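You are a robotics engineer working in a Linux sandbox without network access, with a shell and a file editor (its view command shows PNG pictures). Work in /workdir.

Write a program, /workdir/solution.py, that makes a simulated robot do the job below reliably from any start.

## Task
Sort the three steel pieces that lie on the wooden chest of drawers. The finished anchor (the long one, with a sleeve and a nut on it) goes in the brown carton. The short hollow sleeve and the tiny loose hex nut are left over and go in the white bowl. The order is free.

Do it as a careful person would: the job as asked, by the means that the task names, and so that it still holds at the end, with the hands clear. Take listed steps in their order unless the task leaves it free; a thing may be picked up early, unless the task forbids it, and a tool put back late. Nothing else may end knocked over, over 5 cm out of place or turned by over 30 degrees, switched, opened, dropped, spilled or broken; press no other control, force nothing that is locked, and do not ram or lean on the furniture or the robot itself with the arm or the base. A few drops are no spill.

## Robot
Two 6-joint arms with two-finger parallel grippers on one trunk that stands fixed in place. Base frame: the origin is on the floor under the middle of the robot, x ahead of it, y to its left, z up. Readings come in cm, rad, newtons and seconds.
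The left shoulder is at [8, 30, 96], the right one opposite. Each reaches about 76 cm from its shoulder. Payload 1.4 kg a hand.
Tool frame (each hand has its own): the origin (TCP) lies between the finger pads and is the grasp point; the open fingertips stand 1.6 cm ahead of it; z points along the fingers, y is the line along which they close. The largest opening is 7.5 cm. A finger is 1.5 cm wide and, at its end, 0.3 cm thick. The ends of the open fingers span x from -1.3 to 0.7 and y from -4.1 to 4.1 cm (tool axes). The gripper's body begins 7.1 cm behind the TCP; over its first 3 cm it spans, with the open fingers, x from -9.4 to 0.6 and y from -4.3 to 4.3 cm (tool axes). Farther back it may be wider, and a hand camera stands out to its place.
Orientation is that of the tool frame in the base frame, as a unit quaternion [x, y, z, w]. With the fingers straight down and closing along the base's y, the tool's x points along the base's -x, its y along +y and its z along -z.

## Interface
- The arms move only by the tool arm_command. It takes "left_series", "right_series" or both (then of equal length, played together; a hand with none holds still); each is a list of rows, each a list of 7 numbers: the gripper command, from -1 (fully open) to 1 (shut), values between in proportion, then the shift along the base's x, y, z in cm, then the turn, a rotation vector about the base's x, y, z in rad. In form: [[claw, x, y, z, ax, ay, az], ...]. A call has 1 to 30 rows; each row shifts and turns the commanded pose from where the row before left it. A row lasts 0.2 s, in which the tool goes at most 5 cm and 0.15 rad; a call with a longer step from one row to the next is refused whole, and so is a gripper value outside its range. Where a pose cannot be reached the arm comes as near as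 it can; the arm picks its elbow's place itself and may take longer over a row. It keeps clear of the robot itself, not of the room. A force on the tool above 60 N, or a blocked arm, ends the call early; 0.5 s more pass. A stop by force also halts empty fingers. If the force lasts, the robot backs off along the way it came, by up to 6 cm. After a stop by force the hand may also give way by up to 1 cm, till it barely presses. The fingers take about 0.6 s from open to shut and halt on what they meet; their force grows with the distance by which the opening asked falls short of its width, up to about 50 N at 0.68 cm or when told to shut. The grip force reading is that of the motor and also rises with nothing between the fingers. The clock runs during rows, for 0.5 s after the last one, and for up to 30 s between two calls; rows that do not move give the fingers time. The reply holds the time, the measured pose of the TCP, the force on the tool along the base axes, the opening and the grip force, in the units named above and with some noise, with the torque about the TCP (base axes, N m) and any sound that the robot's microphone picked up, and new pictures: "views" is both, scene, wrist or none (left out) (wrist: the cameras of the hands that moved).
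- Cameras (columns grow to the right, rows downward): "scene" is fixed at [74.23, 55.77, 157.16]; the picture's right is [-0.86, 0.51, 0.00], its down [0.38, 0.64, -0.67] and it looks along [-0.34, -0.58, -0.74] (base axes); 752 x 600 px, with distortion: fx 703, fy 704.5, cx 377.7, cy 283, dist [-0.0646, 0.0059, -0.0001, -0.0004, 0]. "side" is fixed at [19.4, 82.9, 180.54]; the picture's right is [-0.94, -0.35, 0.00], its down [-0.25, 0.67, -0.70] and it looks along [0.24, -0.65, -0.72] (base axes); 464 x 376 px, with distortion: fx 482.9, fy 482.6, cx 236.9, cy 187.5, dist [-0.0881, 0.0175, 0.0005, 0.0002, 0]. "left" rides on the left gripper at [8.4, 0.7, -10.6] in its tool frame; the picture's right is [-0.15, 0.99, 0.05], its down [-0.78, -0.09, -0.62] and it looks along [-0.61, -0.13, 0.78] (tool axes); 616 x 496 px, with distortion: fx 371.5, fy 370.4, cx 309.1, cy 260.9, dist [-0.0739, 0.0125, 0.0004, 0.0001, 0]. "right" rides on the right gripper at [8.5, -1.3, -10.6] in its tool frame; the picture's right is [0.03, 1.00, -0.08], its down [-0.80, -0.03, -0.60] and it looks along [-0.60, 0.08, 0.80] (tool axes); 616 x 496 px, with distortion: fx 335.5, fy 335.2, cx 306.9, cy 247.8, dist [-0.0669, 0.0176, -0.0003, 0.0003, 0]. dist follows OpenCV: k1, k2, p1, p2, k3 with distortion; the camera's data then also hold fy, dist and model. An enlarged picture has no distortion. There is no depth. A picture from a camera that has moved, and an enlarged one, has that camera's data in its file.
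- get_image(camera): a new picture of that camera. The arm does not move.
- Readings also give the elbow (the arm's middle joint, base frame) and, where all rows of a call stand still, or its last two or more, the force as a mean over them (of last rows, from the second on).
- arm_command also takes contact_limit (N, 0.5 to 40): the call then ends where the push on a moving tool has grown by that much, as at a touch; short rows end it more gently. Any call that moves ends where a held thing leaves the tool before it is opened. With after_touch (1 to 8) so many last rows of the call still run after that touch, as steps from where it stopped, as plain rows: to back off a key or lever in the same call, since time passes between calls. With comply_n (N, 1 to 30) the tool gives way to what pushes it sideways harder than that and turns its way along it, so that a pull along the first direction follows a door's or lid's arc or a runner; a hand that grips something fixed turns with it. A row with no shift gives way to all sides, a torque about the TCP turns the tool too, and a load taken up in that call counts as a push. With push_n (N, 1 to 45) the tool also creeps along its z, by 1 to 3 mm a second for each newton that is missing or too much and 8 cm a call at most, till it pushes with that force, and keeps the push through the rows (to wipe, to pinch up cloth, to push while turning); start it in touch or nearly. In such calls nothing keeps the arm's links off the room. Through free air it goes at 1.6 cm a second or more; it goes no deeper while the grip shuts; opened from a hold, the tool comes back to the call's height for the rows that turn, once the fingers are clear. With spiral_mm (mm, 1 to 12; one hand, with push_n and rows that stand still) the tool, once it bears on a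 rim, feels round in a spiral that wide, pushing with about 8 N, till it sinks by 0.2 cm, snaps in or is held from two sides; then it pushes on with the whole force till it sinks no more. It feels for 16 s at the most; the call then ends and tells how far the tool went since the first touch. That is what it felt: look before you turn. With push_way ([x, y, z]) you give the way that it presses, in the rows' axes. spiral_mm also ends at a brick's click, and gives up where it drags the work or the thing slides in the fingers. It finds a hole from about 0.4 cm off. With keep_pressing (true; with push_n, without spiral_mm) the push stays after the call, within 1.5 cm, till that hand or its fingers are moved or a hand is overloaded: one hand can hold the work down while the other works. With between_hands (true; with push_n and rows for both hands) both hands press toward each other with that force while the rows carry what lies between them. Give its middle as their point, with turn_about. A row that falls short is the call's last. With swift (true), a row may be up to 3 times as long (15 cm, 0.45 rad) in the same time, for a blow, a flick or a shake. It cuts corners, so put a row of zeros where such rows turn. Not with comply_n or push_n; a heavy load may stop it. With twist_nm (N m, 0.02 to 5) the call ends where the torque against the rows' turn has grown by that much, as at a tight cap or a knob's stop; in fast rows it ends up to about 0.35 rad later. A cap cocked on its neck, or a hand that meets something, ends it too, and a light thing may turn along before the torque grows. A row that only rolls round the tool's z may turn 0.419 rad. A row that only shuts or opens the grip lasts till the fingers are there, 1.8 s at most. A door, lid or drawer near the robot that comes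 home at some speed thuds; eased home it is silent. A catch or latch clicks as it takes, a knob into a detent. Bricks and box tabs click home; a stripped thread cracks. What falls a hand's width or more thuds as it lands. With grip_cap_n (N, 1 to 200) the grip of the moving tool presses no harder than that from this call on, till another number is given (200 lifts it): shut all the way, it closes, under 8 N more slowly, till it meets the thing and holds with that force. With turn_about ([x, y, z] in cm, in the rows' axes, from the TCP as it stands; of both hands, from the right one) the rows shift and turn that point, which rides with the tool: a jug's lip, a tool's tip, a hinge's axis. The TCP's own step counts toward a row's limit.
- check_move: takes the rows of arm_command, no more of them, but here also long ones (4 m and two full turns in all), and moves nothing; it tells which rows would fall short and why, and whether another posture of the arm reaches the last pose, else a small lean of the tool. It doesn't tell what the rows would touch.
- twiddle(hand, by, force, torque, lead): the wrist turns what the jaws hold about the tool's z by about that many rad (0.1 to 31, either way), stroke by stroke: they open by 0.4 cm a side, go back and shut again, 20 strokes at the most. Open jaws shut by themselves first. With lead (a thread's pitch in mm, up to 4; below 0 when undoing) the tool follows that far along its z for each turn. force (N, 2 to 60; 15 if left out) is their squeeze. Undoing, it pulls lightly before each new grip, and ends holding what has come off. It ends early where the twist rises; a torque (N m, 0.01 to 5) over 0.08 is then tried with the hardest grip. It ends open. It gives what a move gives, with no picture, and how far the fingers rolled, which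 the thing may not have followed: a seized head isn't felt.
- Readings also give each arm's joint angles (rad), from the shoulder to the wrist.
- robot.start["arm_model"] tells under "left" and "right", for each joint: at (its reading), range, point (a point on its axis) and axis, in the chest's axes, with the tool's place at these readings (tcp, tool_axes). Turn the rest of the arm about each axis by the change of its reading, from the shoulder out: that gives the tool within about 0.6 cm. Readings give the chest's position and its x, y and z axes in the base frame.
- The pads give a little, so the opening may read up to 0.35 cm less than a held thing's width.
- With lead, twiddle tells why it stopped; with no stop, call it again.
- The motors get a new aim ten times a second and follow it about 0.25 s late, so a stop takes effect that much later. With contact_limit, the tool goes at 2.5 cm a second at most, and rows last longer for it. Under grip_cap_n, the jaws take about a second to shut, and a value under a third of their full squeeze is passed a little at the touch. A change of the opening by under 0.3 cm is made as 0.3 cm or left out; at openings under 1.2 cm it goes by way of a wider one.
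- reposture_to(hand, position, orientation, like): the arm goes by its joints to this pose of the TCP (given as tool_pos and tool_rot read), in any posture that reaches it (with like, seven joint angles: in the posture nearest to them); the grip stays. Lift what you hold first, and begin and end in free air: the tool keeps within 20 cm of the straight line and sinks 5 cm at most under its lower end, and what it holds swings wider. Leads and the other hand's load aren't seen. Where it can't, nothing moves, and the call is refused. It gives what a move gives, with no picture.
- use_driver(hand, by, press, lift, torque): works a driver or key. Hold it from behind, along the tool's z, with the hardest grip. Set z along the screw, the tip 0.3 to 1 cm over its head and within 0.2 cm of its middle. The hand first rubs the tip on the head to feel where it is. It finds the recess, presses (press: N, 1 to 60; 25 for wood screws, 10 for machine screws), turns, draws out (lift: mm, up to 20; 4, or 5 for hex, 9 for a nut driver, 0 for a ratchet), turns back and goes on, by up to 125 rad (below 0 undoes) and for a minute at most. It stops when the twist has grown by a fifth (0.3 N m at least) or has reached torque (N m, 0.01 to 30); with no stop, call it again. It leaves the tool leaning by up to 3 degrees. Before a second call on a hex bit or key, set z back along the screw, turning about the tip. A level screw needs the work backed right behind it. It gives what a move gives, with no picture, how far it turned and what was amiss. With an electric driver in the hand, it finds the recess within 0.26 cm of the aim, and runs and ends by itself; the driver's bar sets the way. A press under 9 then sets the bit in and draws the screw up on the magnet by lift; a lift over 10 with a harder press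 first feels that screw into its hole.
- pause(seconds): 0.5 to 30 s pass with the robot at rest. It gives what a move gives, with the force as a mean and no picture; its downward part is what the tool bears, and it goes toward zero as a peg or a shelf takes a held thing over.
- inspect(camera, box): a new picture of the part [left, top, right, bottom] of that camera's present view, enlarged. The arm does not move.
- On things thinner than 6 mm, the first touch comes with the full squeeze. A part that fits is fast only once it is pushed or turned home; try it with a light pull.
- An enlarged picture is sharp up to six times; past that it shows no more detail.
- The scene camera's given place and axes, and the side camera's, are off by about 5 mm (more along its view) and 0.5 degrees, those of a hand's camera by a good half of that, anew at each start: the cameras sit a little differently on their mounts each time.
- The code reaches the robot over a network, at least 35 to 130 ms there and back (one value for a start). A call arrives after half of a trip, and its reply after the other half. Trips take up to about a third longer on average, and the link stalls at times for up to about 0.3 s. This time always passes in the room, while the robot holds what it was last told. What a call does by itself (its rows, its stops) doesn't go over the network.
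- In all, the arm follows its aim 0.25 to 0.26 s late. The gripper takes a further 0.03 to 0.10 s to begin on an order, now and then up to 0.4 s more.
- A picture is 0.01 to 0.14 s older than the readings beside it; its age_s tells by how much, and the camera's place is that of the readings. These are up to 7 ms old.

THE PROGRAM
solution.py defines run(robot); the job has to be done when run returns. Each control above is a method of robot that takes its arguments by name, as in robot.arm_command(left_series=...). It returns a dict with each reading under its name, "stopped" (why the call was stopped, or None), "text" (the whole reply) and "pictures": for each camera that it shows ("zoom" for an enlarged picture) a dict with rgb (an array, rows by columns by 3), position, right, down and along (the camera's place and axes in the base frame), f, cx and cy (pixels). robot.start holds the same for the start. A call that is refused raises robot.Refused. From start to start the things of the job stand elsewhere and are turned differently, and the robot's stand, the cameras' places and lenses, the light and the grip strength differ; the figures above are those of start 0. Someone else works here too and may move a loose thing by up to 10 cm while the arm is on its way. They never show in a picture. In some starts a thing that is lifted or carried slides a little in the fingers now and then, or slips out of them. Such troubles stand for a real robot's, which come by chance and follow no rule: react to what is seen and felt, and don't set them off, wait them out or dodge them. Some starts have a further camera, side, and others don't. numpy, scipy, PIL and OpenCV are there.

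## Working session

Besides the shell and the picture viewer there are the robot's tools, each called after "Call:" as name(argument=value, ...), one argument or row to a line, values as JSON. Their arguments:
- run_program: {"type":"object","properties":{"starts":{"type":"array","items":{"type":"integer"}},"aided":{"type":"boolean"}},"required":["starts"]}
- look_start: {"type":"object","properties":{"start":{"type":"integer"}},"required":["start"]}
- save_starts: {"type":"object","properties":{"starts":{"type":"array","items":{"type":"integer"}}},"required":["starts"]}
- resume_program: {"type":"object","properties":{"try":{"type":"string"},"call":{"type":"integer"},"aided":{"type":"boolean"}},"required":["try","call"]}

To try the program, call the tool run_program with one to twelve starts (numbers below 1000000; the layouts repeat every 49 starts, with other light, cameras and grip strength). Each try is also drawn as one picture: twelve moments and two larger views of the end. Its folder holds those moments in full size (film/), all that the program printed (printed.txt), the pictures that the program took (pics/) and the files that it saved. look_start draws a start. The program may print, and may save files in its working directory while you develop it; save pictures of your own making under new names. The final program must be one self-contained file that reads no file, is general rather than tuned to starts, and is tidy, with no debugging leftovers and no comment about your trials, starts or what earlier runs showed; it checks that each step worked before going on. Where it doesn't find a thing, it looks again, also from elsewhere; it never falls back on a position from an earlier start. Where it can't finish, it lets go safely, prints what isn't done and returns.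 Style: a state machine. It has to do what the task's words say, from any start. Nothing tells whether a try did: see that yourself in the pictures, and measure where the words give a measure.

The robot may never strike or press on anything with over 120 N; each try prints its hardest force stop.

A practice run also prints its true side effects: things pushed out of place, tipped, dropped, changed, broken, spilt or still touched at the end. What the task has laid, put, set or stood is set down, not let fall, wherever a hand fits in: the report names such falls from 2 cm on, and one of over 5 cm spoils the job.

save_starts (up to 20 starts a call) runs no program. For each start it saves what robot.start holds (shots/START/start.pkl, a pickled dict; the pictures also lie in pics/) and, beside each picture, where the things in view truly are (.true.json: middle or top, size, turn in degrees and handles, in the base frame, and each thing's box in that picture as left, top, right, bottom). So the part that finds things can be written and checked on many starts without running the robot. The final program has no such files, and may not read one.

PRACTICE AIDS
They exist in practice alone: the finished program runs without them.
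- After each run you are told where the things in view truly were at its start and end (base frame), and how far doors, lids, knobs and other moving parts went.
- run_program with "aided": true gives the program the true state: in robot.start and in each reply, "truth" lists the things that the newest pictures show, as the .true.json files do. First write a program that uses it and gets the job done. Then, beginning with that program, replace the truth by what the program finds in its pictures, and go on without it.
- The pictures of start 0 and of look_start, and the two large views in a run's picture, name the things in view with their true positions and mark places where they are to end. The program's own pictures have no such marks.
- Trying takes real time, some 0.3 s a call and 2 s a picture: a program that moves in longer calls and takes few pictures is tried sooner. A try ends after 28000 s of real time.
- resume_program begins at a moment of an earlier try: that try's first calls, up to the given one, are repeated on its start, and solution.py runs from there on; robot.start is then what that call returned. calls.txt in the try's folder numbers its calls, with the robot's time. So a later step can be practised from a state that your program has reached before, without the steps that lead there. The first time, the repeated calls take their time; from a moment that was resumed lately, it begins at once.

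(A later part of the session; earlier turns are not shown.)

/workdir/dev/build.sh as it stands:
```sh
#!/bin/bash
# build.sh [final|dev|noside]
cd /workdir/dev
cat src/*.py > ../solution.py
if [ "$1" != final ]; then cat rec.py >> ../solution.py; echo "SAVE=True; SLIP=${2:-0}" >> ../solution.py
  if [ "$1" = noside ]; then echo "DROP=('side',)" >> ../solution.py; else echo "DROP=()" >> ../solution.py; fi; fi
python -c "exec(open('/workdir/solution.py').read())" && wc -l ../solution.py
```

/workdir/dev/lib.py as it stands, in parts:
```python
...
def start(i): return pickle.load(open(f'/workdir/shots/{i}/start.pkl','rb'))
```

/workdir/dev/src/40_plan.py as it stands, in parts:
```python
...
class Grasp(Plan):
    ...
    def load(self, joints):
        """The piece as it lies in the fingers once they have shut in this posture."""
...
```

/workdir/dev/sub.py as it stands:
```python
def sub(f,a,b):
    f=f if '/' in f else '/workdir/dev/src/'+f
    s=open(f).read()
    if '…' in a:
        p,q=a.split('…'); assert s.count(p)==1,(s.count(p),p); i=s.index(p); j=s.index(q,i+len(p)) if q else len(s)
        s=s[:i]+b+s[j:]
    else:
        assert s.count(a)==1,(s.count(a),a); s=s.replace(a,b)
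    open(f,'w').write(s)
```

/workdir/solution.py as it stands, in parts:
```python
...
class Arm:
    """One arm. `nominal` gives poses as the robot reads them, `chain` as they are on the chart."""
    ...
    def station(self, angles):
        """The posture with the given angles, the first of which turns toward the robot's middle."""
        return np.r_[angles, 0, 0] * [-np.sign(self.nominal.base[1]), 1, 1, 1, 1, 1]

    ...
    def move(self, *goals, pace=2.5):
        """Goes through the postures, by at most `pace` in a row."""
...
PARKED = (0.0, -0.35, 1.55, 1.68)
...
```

Call:
run_program(
  starts=[111,112,113,114,115,116,118,119,120,121,122,124],
)

```text
start 111: the program ran to its end; ended at 255 s after 185 calls; force stops 0; side effects: none; picture: runs/016_start111/film.png
truly, at the start (base frame, cm): finished anchor middle [45.0, 17.9, 89.8], turned -91.0 degrees; packing carton middle [57.3, 17.6, 91.8], turned -122.0 degrees; anchor sleeve middle [46.8, -21.7, 89.7], turned -91.0 degrees; cereal bowl middle [59.3, -5.4, 92.6], turned -176.0 degrees; hex nut middle [43.6, -14.4, 89.4], turned 115.0 degrees; parts bin middle [57.8, 37.6, 96.0], turned -91.0 degrees; top chest drawer middle [55.2, 1.1, 75.6], slid to 0.0 (shut 0.0, open 38.9); desk lamp middle [66.0, -33.4, 112.8], turned -111.0 degrees; desk lamp switch middle [71.3, -40.6, 91.4], slid to -0.0 (shut 0.0, open 0.2)
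truly, at the end (base frame, cm): finished anchor middle [57.3, 18.1, 90.2], turned -50.0 degrees; packing carton middle [57.4, 17.5, 91.8], turned -123.0 degrees; anchor sleeve middle [60.3, -6.8, 90.5], turned -61.0 degrees; cereal bowl middle [59.8, -5.4, 92.6], turned -175.0 degrees; hex nut middle [59.3, -3.8, 90.2], turned 115.0 degrees; parts bin middle [57.8, 37.6, 96.0], turned -91.0 degrees; desk lamp middle [66.0, -33.4, 112.8], turned -111.0 degrees
truly, parts that move: top chest drawer slides from 0 (shut) to 389 (open) mm: 0 at the start, 0 to 0 on the way, 0 at the end; desk lamp switch slides from 0 (shut) to 2 (open) mm: -0 at the start, -0 to -0 on the way, -0 at the end; second chest drawer slides from 0 (shut) to 389 (open) mm: 0 at the start, 0 to 0 on the way, 0 at the end
Done: the anchor is in the carton, the sleeve and the nut are in the bowl.

start 112: the program ran to its end; ended at 245 s after 181 calls; force stops 0; side effects: none; picture: runs/016_start112/film.png
truly, at the start (base frame, cm): finished anchor middle [47.7, 6.7, 83.1], turned -93.0 degrees; packing carton middle [61.2, 1.5, 85.0], turned -110.0 degrees; anchor sleeve middle [47.9, -29.4, 83.0], turned -93.0 degrees; cereal bowl middle [61.4, -17.1, 85.8], turned 93.0 degrees; hex nut middle [42.5, -22.5, 82.7], turned 36.0 degrees; parts bin middle [58.2, 24.6, 88.0], turned -92.0 degrees; desk lamp middle [64.9, -40.7, 104.1], turned -113.0 degrees; top chest drawer middle [56.4, -8.9, 70.2], slid to 0.0 (shut 0.0, open 35.4); desk lamp switch middle [69.5, -47.4, 84.5], slid to -0.0 (shut 0.0, open 0.2); mug middle [77.9, 23.0, 86.6], turned -112.0 degrees; sponge middle [73.0, 6.4, 84.0]; desk lamp cord middle [81.3, -26.7, 86.1]; second chest drawer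 middle [56.3, -8.9, 53.3], slid to 0.0 (shut 0.0, open 35.4)
truly, at the end (base frame, cm): finished anchor middle [62.7, 2.3, 83.5], turned -44.0 degrees; packing carton middle [61.2, 1.5, 85.0], turned -110.0 degrees; anchor sleeve middle [61.8, -18.7, 83.8], turned 96.0 degrees; cereal bowl middle [61.8, -17.7, 85.8], turned 93.0 degrees; hex nut middle [61.3, -16.7, 83.5], turned 35.0 degrees; parts bin middle [58.2, 24.6, 88.0], turned -92.0 degrees
truly, parts that move: top chest drawer slides from 0 (shut) to 354 (open) mm: 0 at the start, 0 to 0 on the way, 0 at the end; desk lamp switch slides from 0 (shut) to 2 (open) mm: -0 at the start, -0 to -0 on the way, -0 at the end; second chest drawer slides from 0 (shut) to 354 (open) mm: 0 at the start, 0 to 0 on the way, 0 at the end
Done: the anchor is in the carton, the sleeve and the nut are in the bowl.

start 113: the program ran to its end; ended at 230 s after 164 calls; force stops 0; side effects: none; picture: runs/016_start113/film.png
truly, at the start (base frame, cm): finished anchor middle [47.0, 15.6, 92.1], turned -88.0 degrees; packing carton middle [61.3, 16.5, 94.2], turned 102.0 degrees; anchor sleeve middle [50.5, -25.1, 92.0], turned -88.0 degrees; cereal bowl middle [66.9, -5.1, 94.8], turned 162.0 degrees; hex nut middle [45.0, -18.2, 91.7], turned -66.0 degrees; parts bin middle [57.2, 37.1, 98.1], turned -94.0 degrees; top chest drawer middle [58.2, -1.2, 77.5], slid to 0.0 (shut 0.0, open 40.0)
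truly, at the end (base frame, cm): finished anchor middle [61.7, 17.9, 92.5], turned -112.0 degrees; packing carton middle [61.2, 17.1, 94.2], turned 100.0 degrees; anchor sleeve middle [67.3, -5.2, 92.8], turned -70.0 degrees; cereal bowl middle [67.0, -5.2, 94.8], turned 162.0 degrees; hex nut middle [67.6, -3.3, 92.5], turned -34.0 degrees; parts bin middle [57.2, 37.1, 98.1], turned -94.0 degrees
truly, parts that move: top chest drawer slides from 0 (shut) to 400 (open) mm: 0 at the start, 0 to 0 on the way, 0 at the end; desk lamp switch slides from 0 (shut) to 2 (open) mm: -0 at the start, -0 to -0 on the way, -0 at the end; second chest drawer slides from 0 (shut) to 400 (open) mm: 0 at the start, 0 to 0 on the way, 0 at the end
Done: the anchor is in the carton, the sleeve and the nut are in the bowl.

start 114: the program ran to its end; ended at 233 s after 169 calls; force stops 0; side effects: none; picture: runs/016_start114/film.png
truly, at the start (base frame, cm): finished anchor middle [44.6, 11.1, 89.9], turned -90.0 degrees; packing carton middle [56.2, -0.8, 91.9], turned -161.0 degrees; anchor sleeve middle [46.7, -28.3, 89.8], turned -90.0 degrees; cereal bowl middle [57.6, -16.0, 92.9], turned -84.0 degrees; hex nut middle [41.0, -23.1, 89.5], turned -121.0 degrees; parts bin middle [56.4, 29.9, 96.0], turned -96.0 degrees; top chest drawer middle [54.9, -5.5, 75.7], slid to 0.0 (shut 0.0, open 38.7); desk lamp middle [65.9, -39.7, 112.8], turned -110.0 degrees; desk lamp switch middle [71.3, -46.8, 91.4], slid to -0.0 (shut 0.0, open 0.2); sponge middle [72.0, 13.2, 90.9]
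truly, at the end (base frame, cm): finished anchor middle [57.2, -1.6, 90.3], turned -92.0 degrees; packing carton middle [56.2, -0.8, 91.9], turned -161.0 degrees; anchor sleeve middle [58.5, -17.9, 90.7], turned -78.0 degrees; cereal bowl middle [58.1, -16.3, 92.9], turned -85.0 degrees; hex nut middle [58.3, -15.5, 90.4], turned -103.0 degrees; parts bin middle [56.4, 29.9, 96.0], turned -96.0 degrees; desk lamp middle [65.9, -39.7, 112.8], turned -110.0 degrees
truly, parts that move: top chest drawer slides from 0 (shut) to 387 (open) mm: 0 at the start, 0 to 0 on the way, 0 at the end; desk lamp switch slides from 0 (shut) to 2 (open) mm: -0 at the start, -0 to -0 on the way, -0 at the end; second chest drawer slides from 0 (shut) to 387 (open) mm: 0 at the start, 0 to 0 on the way, 0 at the end
Done: the anchor is in the carton, the sleeve and the nut are in the bowl.

start 115: the program ran to its end; ended at 224 s after 171 calls; force stops 0; side effects: none; picture: runs/016_start115/film.png
truly, at the start (base frame, cm): finished anchor middle [45.8, 15.0, 89.2], turned -96.0 degrees; packing carton middle [59.2, 10.8, 91.3], turned -174.0 degrees; anchor sleeve middle [44.0, -24.1, 89.1], turned -96.0 degrees; cereal bowl middle [55.3, -8.4, 92.1], turned -23.0 degrees; hex nut middle [43.4, -14.0, 88.8], turned -24.0 degrees; parts bin middle [55.4, 32.4, 95.0], turned -81.0 degrees; desk lamp middle [61.9, -37.3, 112.0], turned -116.0 degrees; desk lamp switch middle [66.4, -44.9, 90.8], slid to -0.0 (shut 0.0, open 0.2); top chest drawer middle [54.3, -2.4, 75.2], slid to 0.0 (shut 0.0, open 38.4)
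truly, at the end (base frame, cm): finished anchor middle [59.5, 10.0, 89.6], turned -104.0 degrees; packing carton middle [59.3, 10.1, 91.3], turned -174.0 degrees; anchor sleeve middle [55.7, -9.9, 90.0], turned -68.0 degrees; cereal bowl middle [55.3, -8.5, 92.1], turned -23.0 degrees; hex nut middle [54.6, -7.3, 89.7], turned -34.0 degrees; parts bin middle [55.4, 32.4, 95.0], turned -81.0 degrees; desk lamp middle [61.9, -37.3, 112.0], turned -116.0 degrees
truly, parts that move: desk lamp switch slides from 0 (shut) to 2 (open) mm: -0 at the start, -0 to -0 on the way, -0 at the end; top chest drawer slides from 0 (shut) to 384 (open) mm: 0 at the start, 0 to 0 on the way, 0 at the end; second chest drawer slides from 0 (shut) to 384 (open) mm: 0 at the start, 0 to 0 on the way, 0 at the end
Done: the anchor is in the carton, the sleeve and the nut are in the bowl.

start 116: the program ran to its end; ended at 215 s after 160 calls; force stops 0; side effects: none; picture: runs/016_start116/film.png
truly, at the start (base frame, cm): finished anchor middle [48.9, 20.4, 94.0], turned -89.0 degrees; packing carton middle [68.9, 16.1, 96.2], turned 141.0 degrees; anchor sleeve middle [51.7, -20.5, 93.9], turned -89.0 degrees; cereal bowl middle [60.3, -4.8, 96.8], turned -64.0 degrees; hex nut middle [47.3, -14.5, 93.6], turned -98.0 degrees; parts bin middle [57.7, 39.2, 100.4], turned -108.0 degrees; top chest drawer middle [59.9, 3.3, 79.3], slid to 0.0 (shut 0.0, open 40.2)
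truly, at the end (base frame, cm): finished anchor middle [70.8, 16.9, 94.4], turned -130.0 degrees; packing carton middle [68.9, 16.1, 96.2], turned 141.0 degrees; anchor sleeve middle [60.5, -5.6, 94.7], turned -62.0 degrees; cereal bowl middle [61.0, -4.5, 96.8], turned -65.0 degrees; hex nut middle [60.5, -2.9, 94.4], turned -97.0 degrees; parts bin middle [57.7, 39.2, 100.4], turned -108.0 degrees
truly, parts that move: top chest drawer slides from 0 (shut) to 402 (open) mm: 0 at the start, 0 to 0 on the way, 0 at the end; desk lamp switch slides from 0 (shut) to 2 (open) mm: -0 at the start, -0 to -0 on the way, -0 at the end; second chest drawer slides from 0 (shut) to 402 (open) mm: 0 at the start, 0 to 0 on the way, 0 at the end
Done: the anchor is in the carton, the sleeve and the nut are in the bowl.

start 118: the program ran to its end; ended at 230 s after 167 calls; force stops 0; side effects: none; picture: runs/016_start118/film.png
truly, at the start (base frame, cm): finished anchor middle [50.9, 14.8, 82.8], turned -83.0 degrees; packing carton middle [66.8, 17.3, 84.7], turned -98.0 degrees; anchor sleeve middle [57.0, -21.3, 82.7], turned -83.0 degrees; cereal bowl middle [60.9, -7.1, 85.5], turned 82.0 degrees; hex nut middle [48.8, -11.8, 82.5], turned 18.0 degrees; parts bin middle [57.8, 31.9, 87.9], turned -71.0 degrees; desk lamp middle [76.0, -29.8, 104.1], turned -103.0 degrees; top chest drawer middle [62.1, 0.6, 69.7], slid to 0.0 (shut 0.0, open 35.9); desk lamp switch middle [81.7, -35.8, 84.3], slid to -0.0 (shut 0.0, open 0.2)
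truly, at the end (base frame, cm): finished anchor middle [65.5, 18.3, 83.2], turned -58.0 degrees; packing carton middle [66.4, 17.6, 84.7], turned -96.0 degrees; anchor sleeve middle [62.2, -7.9, 83.5], turned -65.0 degrees; cereal bowl middle [61.4, -6.4, 85.5], turned 81.0 degrees; hex nut middle [61.0, -5.2, 83.3], turned 26.0 degrees; parts bin middle [57.8, 31.9, 87.9], turned -71.0 degrees
truly, parts that move: top chest drawer slides from 0 (shut) to 359 (open) mm: 0 at the start, 0 to 0 on the way, 0 at the end; desk lamp switch slides from 0 (shut) to 2 (open) mm: -0 at the start, -0 to -0 on the way, -0 at the end; second chest drawer slides from 0 (shut) to 359 (open) mm: 0 at the start, 0 to 0 on the way, 0 at the end
Done: the anchor is in the carton, the sleeve and the nut are in the bowl.

start 119: the program ran to its end; ended at 223 s after 160 calls; force stops 0; side effects: none; picture: runs/016_start119/film.png
truly, at the start (base frame, cm): finished anchor middle [44.5, 7.9, 81.4], turned -95.0 degrees; packing carton middle [57.5, 7.6, 83.4], turned -35.0 degrees; anchor sleeve middle [43.3, -28.0, 81.3], turned -95.0 degrees; cereal bowl middle [54.4, -11.5, 83.8], turned 149.0 degrees; hex nut middle [39.8, -22.1, 81.1], turned 78.0 degrees; parts bin middle [57.4, 24.7, 87.1], turned -95.0 degrees; desk lamp middle [59.9, -39.9, 102.3], turned -115.0 degrees; top chest drawer middle [52.5, -8.0, 68.6], slid to 0.0 (shut 0.0, open 35.2); mug middle [76.0, 19.3, 85.2], turned -49.0 degrees; sponge middle [76.6, 7.6, 82.3]
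truly, at the end (base frame, cm): finished anchor middle [57.6, 7.7, 81.8], turned -115.0 degrees; packing carton middle [57.6, 7.6, 83.4], turned -35.0 degrees; anchor sleeve middle [55.0, -12.2, 82.1], turned -74.0 degrees; cereal bowl middle [54.8, -10.9, 83.8], turned 149.0 degrees; hex nut middle [54.3, -9.8, 81.8], turned 83.0 degrees; parts bin middle [57.4, 24.7, 87.1], turned -95.0 degrees; desk lamp middle [59.9, -39.9, 102.3], turned -115.0 degrees
truly, parts that move: top chest drawer slides from 0 (shut) to 352 (open) mm: 0 at the start, 0 to 0 on the way, 0 at the end; desk lamp switch slides from 0 (shut) to 2 (open) mm: -0 at the start, -0 to -0 on the way, -0 at the end; second chest drawer slides from 0 (shut) to 352 (open) mm: 0 at the start, 0 to 0 on the way, 0 at the end
Done: the anchor is in the carton, the sleeve and the nut are in the bowl.

start 120: the program ran to its end; ended at 255 s after 198 calls; force stops 0; side effects: none; picture: runs/016_start120/film.png
truly, at the start (base frame, cm): finished anchor middle [49.7, 23.0, 92.5], turned -84.0 degrees; packing carton middle [66.5, 25.2, 94.7], turned 98.0 degrees; anchor sleeve middle [56.1, -17.0, 92.4], turned -84.0 degrees; cereal bowl middle [65.1, 0.3, 95.3], turned -142.0 degrees; hex nut middle [47.1, -14.6, 92.2], turned -33.0 degrees; parts bin middle [57.1, 43.9, 98.2], turned -95.0 degrees; top chest drawer middle [62.0, 7.2, 78.0], slid to 0.0 (shut 0.0, open 39.7); desk lamp switch middle [83.2, -33.3, 94.2], slid to -0.0 (shut 0.0, open 0.2); desk lamp middle [77.0, -26.6, 116.1], turned -104.0 degrees
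truly, at the end (base frame, cm): finished anchor middle [67.1, 25.1, 93.0], turned -110.0 degrees; packing carton middle [66.5, 25.8, 94.7], turned 97.0 degrees; anchor sleeve middle [64.5, -0.2, 93.3], turned -64.0 degrees; cereal bowl middle [64.6, 0.2, 95.3], turned -144.0 degrees; hex nut middle [64.1, 2.7, 93.0], turned -38.0 degrees; parts bin middle [57.1, 43.9, 98.2], turned -95.0 degrees
truly, parts that move: top chest drawer slides from 0 (shut) to 397 (open) mm: 0 at the start, 0 to 0 on the way, 0 at the end; desk lamp switch slides from 0 (shut) to 2 (open) mm: -0 at the start, -0 to -0 on the way, -0 at the end; second chest drawer slides from 0 (shut) to 397 (open) mm: 0 at the start, 0 to 0 on the way, 0 at the end
SURVEY: the bin or the lamp was not found
Done: the anchor is in the carton, the sleeve and the nut are in the bowl.

start 121: the program ran to its end; ended at 242 s after 169 calls; force stops 0; side effects: none; picture: runs/016_start121/film.png
truly, at the start (base frame, cm): finished anchor middle [43.1, 19.1, 82.2], turned -88.0 degrees; packing carton middle [56.7, 12.3, 84.0], turned 4.0 degrees; anchor sleeve middle [46.4, -16.8, 82.1], turned -88.0 degrees; cereal bowl middle [56.2, -5.2, 84.9], turned -77.0 degrees; hex nut middle [45.4, -11.9, 81.8], turned -14.0 degrees; parts bin middle [49.9, 34.2, 87.9], turned -92.0 degrees; desk lamp middle [64.3, -26.5, 103.1], turned -108.0 degrees; desk lamp switch middle [69.5, -32.8, 83.6], slid to -0.0 (shut 0.0, open 0.2); top chest drawer middle [53.0, 4.3, 69.3], slid to 0.0 (shut 0.0, open 35.3); mug middle [74.2, 40.9, 85.7], turned -70.0 degrees; sponge middle [75.3, 17.7, 83.1]; desk lamp cord middle [79.4, -11.2, 85.2]
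truly, at the end (base frame, cm): finished anchor middle [56.3, 11.5, 82.5], turned -104.0 degrees; packing carton middle [56.6, 11.8, 84.0], turned 4.0 degrees; anchor sleeve middle [57.3, -6.5, 82.9], turned -66.0 degrees; cereal bowl middle [56.8, -4.9, 84.9], turned -77.0 degrees; hex nut middle [55.9, -4.3, 82.6], turned -13.0 degrees; parts bin middle [49.9, 34.2, 87.9], turned -92.0 degrees; desk lamp middle [64.3, -26.5, 103.1], turned -108.0 degrees
truly, parts that move: desk lamp switch slides from 0 (shut) to 2 (open) mm: -0 at the start, -0 to -0 on the way, -0 at the end; top chest drawer slides from 0 (shut) to 353 (open) mm: 0 at the start, 0 to 0 on the way, 0 at the end; second chest drawer slides from 0 (shut) to 353 (open) mm: 0 at the start, 0 to 0 on the way, 0 at the end
Done: the anchor is in the carton, the sleeve and the nut are in the bowl.

start 122: the program ran to its end; ended at 231 s after 178 calls; force stops 0; side effects: none; picture: runs/016_start122/film.png
truly, at the start (base frame, cm): finished anchor middle [46.0, 19.1, 90.3], turned -93.0 degrees; packing carton middle [58.1, 15.3, 92.4], turned -88.0 degrees; anchor sleeve middle [46.4, -20.4, 90.1], turned -93.0 degrees; cereal bowl middle [64.6, -4.9, 93.3], turned 142.0 degrees; hex nut middle [40.0, -10.2, 89.9], turned -90.0 degrees; parts bin middle [53.7, 36.9, 96.0], turned -98.0 degrees; top chest drawer middle [55.6, 2.0, 76.1], slid to 0.0 (shut 0.0, open 38.7); desk lamp switch middle [70.2, -40.0, 91.8], slid to -0.0 (shut 0.0, open 0.2); desk lamp middle [65.1, -32.6, 113.2], turned -113.0 degrees
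truly, at the end (base frame, cm): finished anchor middle [58.3, 15.4, 90.7], turned -121.0 degrees; packing carton middle [58.1, 15.3, 92.4], turned -88.0 degrees; anchor sleeve middle [65.9, -4.8, 91.0], turned -62.0 degrees; cereal bowl middle [64.8, -4.9, 93.3], turned 141.0 degrees; parts bin middle [53.7, 36.9, 96.0], turned -98.0 degrees; desk lamp middle [65.1, -32.6, 113.2], turned -113.0 degrees
truly, parts that move: top chest drawer slides from 0 (shut) to 387 (open) mm: 0 at the start, 0 to 0 on the way, 0 at the end; desk lamp switch slides from 0 (shut) to 2 (open) mm: -0 at the start, -0 to -0 on the way, -0 at the end; second chest drawer slides from 0 (shut) to 387 (open) mm: 0 at the start, 0 to 0 on the way, 0 at the end
Done: the anchor is in the carton, the sleeve and the nut are in the bowl.

start 124: the program ran to its end; ended at 252 s after 181 calls; force stops 0; side effects: none; picture: runs/016_start124/film.png
truly, at the start (base frame, cm): finished anchor middle [51.5, 11.1, 81.3], turned -95.0 degrees; packing carton middle [65.5, 9.1, 83.2], turned -24.0 degrees; anchor sleeve middle [50.5, -24.4, 81.2], turned -95.0 degrees; cereal bowl middle [68.0, -12.5, 83.9], turned 158.0 degrees; hex nut middle [47.8, -16.1, 81.0], turned -62.0 degrees; parts bin middle [66.4, 27.9, 86.8], turned -95.0 degrees; desk lamp middle [66.9, -36.1, 102.0], turned -115.0 degrees; desk lamp switch middle [71.2, -42.9, 82.7], slid to -0.0 (shut 0.0, open 0.2); top chest drawer middle [59.5, -4.6, 68.6], slid to 0.0 (shut 0.0, open 34.9); desk lamp cord middle [83.5, -22.9, 84.3]
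truly, at the end (base frame, cm): finished anchor middle [66.6, 9.0, 81.7], turned -105.0 degrees; packing carton middle [65.5, 9.4, 83.2], turned -23.0 degrees; anchor sleeve middle [69.2, -13.1, 82.0], turned -74.0 degrees; cereal bowl middle [68.1, -12.7, 83.9], turned 158.0 degrees; hex nut middle [67.5, -11.4, 81.7], turned -54.0 degrees
truly, parts that move: desk lamp switch slides from 0 (shut) to 2 (open) mm: -0 at the start, -0 to -0 on the way, -0 at the end; top chest drawer slides from 0 (shut) to 349 (open) mm: 0 at the start, 0 to 0 on the way, 0 at the end; second chest drawer slides from 0 (shut) to 349 (open) mm: 0 at the start, 0 to 0 on the way, 0 at the end
Done: the anchor is in the carton, the sleeve and the nut are in the bowl.
```

```bash
cd /workdir; ls runs/016_start122 runs/016_start122/film; ls runs/016_start122/pics | grep png | tr '\n' ' '; ls runs/016_start120/pics | grep png | head -40 | tr '\n' ' '
```

```text
runs/016_start122:
calls.txt
film
film.png
pics
printed.txt
solution.py

runs/016_start122/film:
00_0s.png
01_24s.png
02_36s.png
03_54s.png
04_72s.png
05_90s.png
06_104s.png
07_125s.png
08_148s.png
09_178s.png
10_197s.png
11_231s.png
000_left.png 000_right.png 000_scene.png 000_side.png 004_zoom.png 005_zoom.png 006_zoom.png 007_zoom.png 008_zoom.png 009_zoom.png 011_right.png 013_right.png 016_left.png 018_left.png 019_left.png 021_right.png 022_zoom.png 023_zoom.png 026_left.png 027_right.png 028_zoom.png 029_zoom.png 033_right.png 045_right.png 049_right.png 062_right.png 068_left.png 069_right.png 070_zoom.png 072_zoom.png 098_left.png 099_right.png 100_zoom.png 101_zoom.png 104_left.png 105_right.png 106_zoom.png 107_zoom.png 110_right.png 120_right.png 126_left.png 127_right.png 128_zoom.png 129_zoom.png 153_left.png 154_right.png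 155_zoom.png 156_zoom.png 158_left.png 159_right.png 160_zoom.png 162_zoom.png 165_left.png 173_left.png 178_left.png 179_right.png 181_zoom.png 182_zoom.png 204_left.png 205_right.png 206_zoom.png 207_zoom.png 000_left.png 000_right.png 000_scene.png 000_side.png 004_zoom.png 005_zoom.png 006_zoom.png 007_zoom.png 008_zoom.png 009_zoom.png 011_right.png 013_right.png 016_left.png 018_left.png 022_zoom.png 023_zoom.png 024_zoom.png 025_zoom.png 026_zoom.png 027_zoom.png 030_right.png 032_right.png 034_right.png 037_left.png 039_left.png 041_left.png 042_left.png 044_right.png 045_zoom.png 046_zoom.png 049_left.png 050_right.png 051_zoom.png 052_zoom.png 056_right.png 065_right.png 067_right.png 079_right.png 086_left.png 087_right.png 
```

View /workdir/runs/016_start122/film.png

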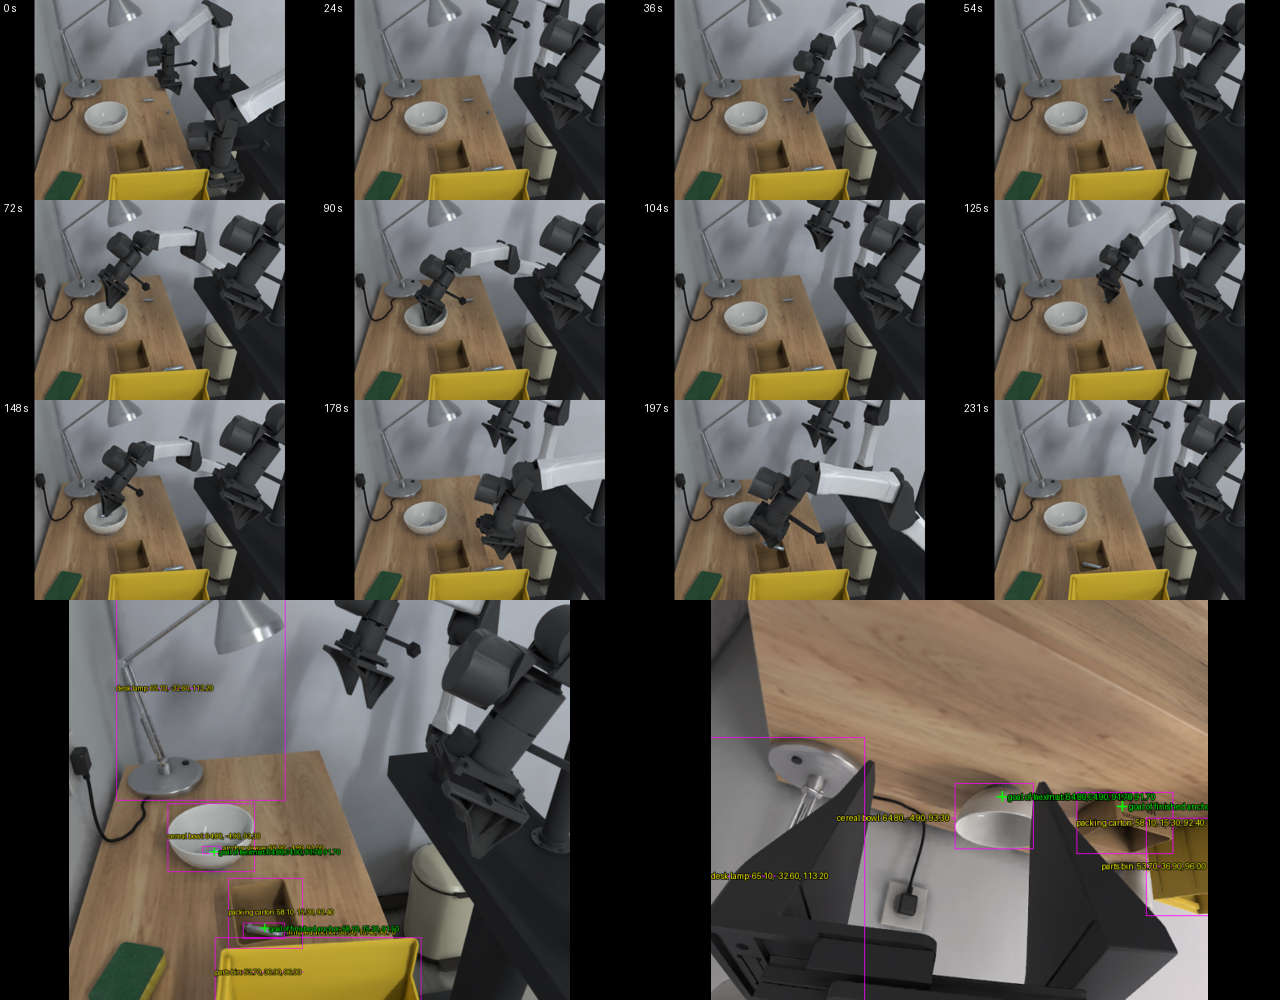

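```bash
cd /workdir; cat > dev/bowlcrop.py <<'E'
import sys,json,numpy as np
from PIL import Image
run=sys.argv[1]; p=np.array(eval(sys.argv[2])); ims=[]
for n in sys.argv[3:]:
    j=json.load(open(f'/workdir/runs/{run}/pics/{n}.json')); im=Image.open(f'/workdir/runs/{run}/pics/{n}.png')
    d=p-j['position']; z=d@j['along']; u=j['cx']+j['f']*(d@j['right'])/z; v=j['cy']+j['f']*(d@j['down'])/z; r=9*j['f']/z
    ims.append(im.crop((int(u-r),int(v-r),int(u+r),int(v+r))).resize((320,320),Image.BICUBIC))
Image.fromarray(np.hstack([np.array(i.convert('RGB')) for i in ims])).save('/workdir/dev/m.png')
E
head -c 400 runs/016_start122/pics/206_zoom.json; python dev/bowlcrop.py 016_start122 "[64.8,-4.9,93.3]" 100_zoom 101_zoom 206_zoom 207_zoom
```

```text
{"position": [62.08, 67.52, 148.61], "right": [-0.9766, 0.2152, 0.0], "down": [0.1138, 0.5165, -0.8487], "along": [-0.1826, -0.8288, -0.5289], "f": 956.6, "cx": 489.5, "cy": 177.1, "age_s": 0.106}
```

View /workdir/dev/m.png

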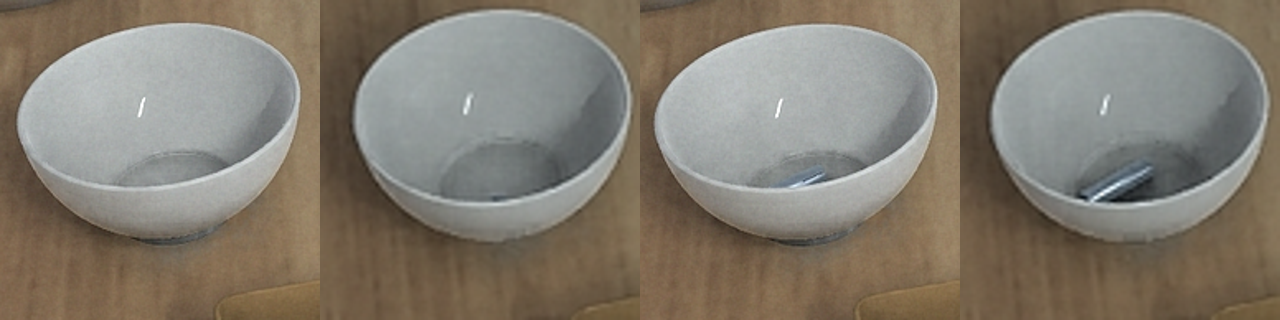

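```bash
cd /workdir/dev; cp ../solution.py final_016.py; tail -2 ../runs/016_start122/calls.txt; cat > peek.py <<'E'


def run(robot):
    left, arm = Arm(robot, "left"), Arm(robot, "right")
    left.move(left.station(PARKED))
    things = robot.get_image(camera="scene")["truth"]
    bowl = np.array([t["centre"] for t in things if "bowl" in t["name"]][0])
    x, y, _ = bowl - arm.chain.base
    for shoulder, elbow, roll in ((0.3, 0.65, 0), (0.45, 0.4, 0), (0.6, 0.25, 0)):
        arm.move(np.array([np.arctan2(y, x), shoulder, elbow, 1.7, 0, roll]))
        print([(t["name"], t["centre"]) for t in robot.get_image(camera="right")["truth"]
               if "nut" in t["name"] or "sleeve" in t["name"] or "bowl" in t["name"]])
E
cat src/*.py peek.py > ../solution.py
```

```text
177 230.9 s inspect
178 231.0 s inspect
```

Call:
resume_program(
  try="016_start122",
  call=178,
  aided=true,
)

```text
start 122: the program crashed; ended at 231 s after 0 calls; force stops 0; side effects: none; picture: runs/017_start122/film.png
truly, at the start (base frame, cm): finished anchor middle [46.0, 19.1, 90.3], turned -93.0 degrees; packing carton middle [58.1, 15.3, 92.4], turned -88.0 degrees; anchor sleeve middle [46.4, -20.4, 90.1], turned -93.0 degrees; cereal bowl middle [64.6, -4.9, 93.3], turned 142.0 degrees; hex nut middle [40.0, -10.2, 89.9], turned -90.0 degrees; parts bin middle [53.7, 36.9, 96.0], turned -98.0 degrees; top chest drawer middle [55.6, 2.0, 76.1], slid to 0.0 (shut 0.0, open 38.7); desk lamp switch middle [70.2, -40.0, 91.8], slid to -0.0 (shut 0.0, open 0.2); desk lamp middle [65.1, -32.6, 113.2], turned -113.0 degrees
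truly, at the end (base frame, cm): finished anchor middle [58.3, 15.4, 90.7], turned -121.0 degrees; packing carton middle [58.1, 15.3, 92.4], turned -88.0 degrees; anchor sleeve middle [65.9, -4.8, 91.0], turned -62.0 degrees; cereal bowl middle [64.8, -4.9, 93.3], turned 141.0 degrees; parts bin middle [53.7, 36.9, 96.0], turned -98.0 degrees; desk lamp middle [65.1, -32.6, 113.2], turned -113.0 degrees
truly, parts that move: top chest drawer slides from 0 (shut) to 387 (open) mm: 0 at the start, 0 to 0 on the way, 0 at the end; desk lamp switch slides from 0 (shut) to 2 (open) mm: -0 at the start, -0 to -0 on the way, -0 at the end; second chest drawer slides from 0 (shut) to 387 (open) mm: 0 at the start, 0 to 0 on the way, 0 at the end
Traceback (most recent call last):
  File "solution.py", line 1499, in run
    left, arm = Arm(robot, "left"), Arm(robot, "right")
                ~~~^^^^^^^^^^^^^^^
  File "solution.py", line 837, in __init__
    view = View(robot.start["pictures"][hand])
                ~~~~~~~~~~~~~~~~~~~~~~~^^^^^^
KeyError: 'left'
```

```bash
cd /workdir/dev; python - <<'E'
from sub import sub
sub('/workdir/dev/peek.py','''    left, arm = Arm''','''    for hand in ("left", "right"):
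        robot.start["pictures"][hand] = robot.get_image(camera=hand)["pictures"][hand]
    left, arm = Arm''')
E
cat src/*.py peek.py > ../solution.py; tail -8 ../runs/016_start122/calls.txt | cut -c1-80
```

```text
171 220.8 s arm_command
172 223.4 s arm_command
173 226.6 s arm_command
174 229.0 s arm_command
175 229.0 s get_image
176 229.9 s get_image
177 230.9 s inspect
178 231.0 s inspect
```

Call:
resume_program(
  try="016_start122",
  call=174,
  aided=true,
)

```text
start 122: the program ran to its end; ended at 235 s after 10 calls; force stops 0; side effects: none; picture: runs/018_start122/film.png
truly, at the start (base frame, cm): finished anchor middle [46.0, 19.1, 90.3], turned -93.0 degrees; packing carton middle [58.1, 15.3, 92.4], turned -88.0 degrees; anchor sleeve middle [46.4, -20.4, 90.1], turned -93.0 degrees; cereal bowl middle [64.6, -4.9, 93.3], turned 142.0 degrees; hex nut middle [40.0, -10.2, 89.9], turned -90.0 degrees; parts bin middle [53.7, 36.9, 96.0], turned -98.0 degrees; top chest drawer middle [55.6, 2.0, 76.1], slid to 0.0 (shut 0.0, open 38.7); desk lamp switch middle [70.2, -40.0, 91.8], slid to -0.0 (shut 0.0, open 0.2); desk lamp middle [65.1, -32.6, 113.2], turned -113.0 degrees
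truly, at the end (base frame, cm): finished anchor middle [58.3, 15.4, 90.7], turned -121.0 degrees; packing carton middle [58.1, 15.3, 92.4], turned -88.0 degrees; anchor sleeve middle [65.9, -4.8, 91.0], turned -62.0 degrees; cereal bowl middle [64.8, -4.9, 93.3], turned 141.0 degrees; hex nut middle [64.7, -2.2, 90.7], turned -125.0 degrees; desk lamp middle [65.1, -32.6, 113.2], turned -113.0 degrees; parts bin middle [53.7, 36.9, 96.0], turned -98.0 degrees; desk lamp plug middle [86.9, -13.9, 108.2], turned -93.0 degrees; top chest drawer middle [55.6, 2.0, 76.1], slid to 0.0 (shut 0.0, open 38.7); desk lamp cord middle [82.9, -17.3, 93.6]; desk lamp switch middle [70.2, -40.0, 91.8], slid to -0.0 (shut 0.0, open 0.2)
truly, parts that move: top chest drawer slides from 0 (shut) to 387 (open) mm: 0 at the start, 0 to 0 on the way, 0 at the end; desk lamp switch slides from 0 (shut) to 2 (open) mm: -0 at the start, -0 to -0 on the way, -0 at the end; second chest drawer slides from 0 (shut) to 387 (open) mm: 0 at the start, 0 to 0 on the way, 0 at the end
[('anchor sleeve', [65.9, -4.8, 91.0]), ('cereal bowl', [64.8, -4.9, 93.3])]
[('anchor sleeve', [65.9, -4.8, 91.0]), ('cereal bowl', [64.8, -4.9, 93.3]), ('hex nut', [64.7, -2.2, 90.7])]
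[('anchor sleeve', [65.9, -4.8, 91.0]), ('cereal bowl', [64.8, -4.9, 93.3]), ('hex nut', [64.7, -2.2, 90.7])]
```

```bash
cd /workdir/dev; rm -f ../runs/014_*/log.pkl ../runs/015_*/log.pkl; ./build.sh dev
```

```text
1546 ../solution.py
```

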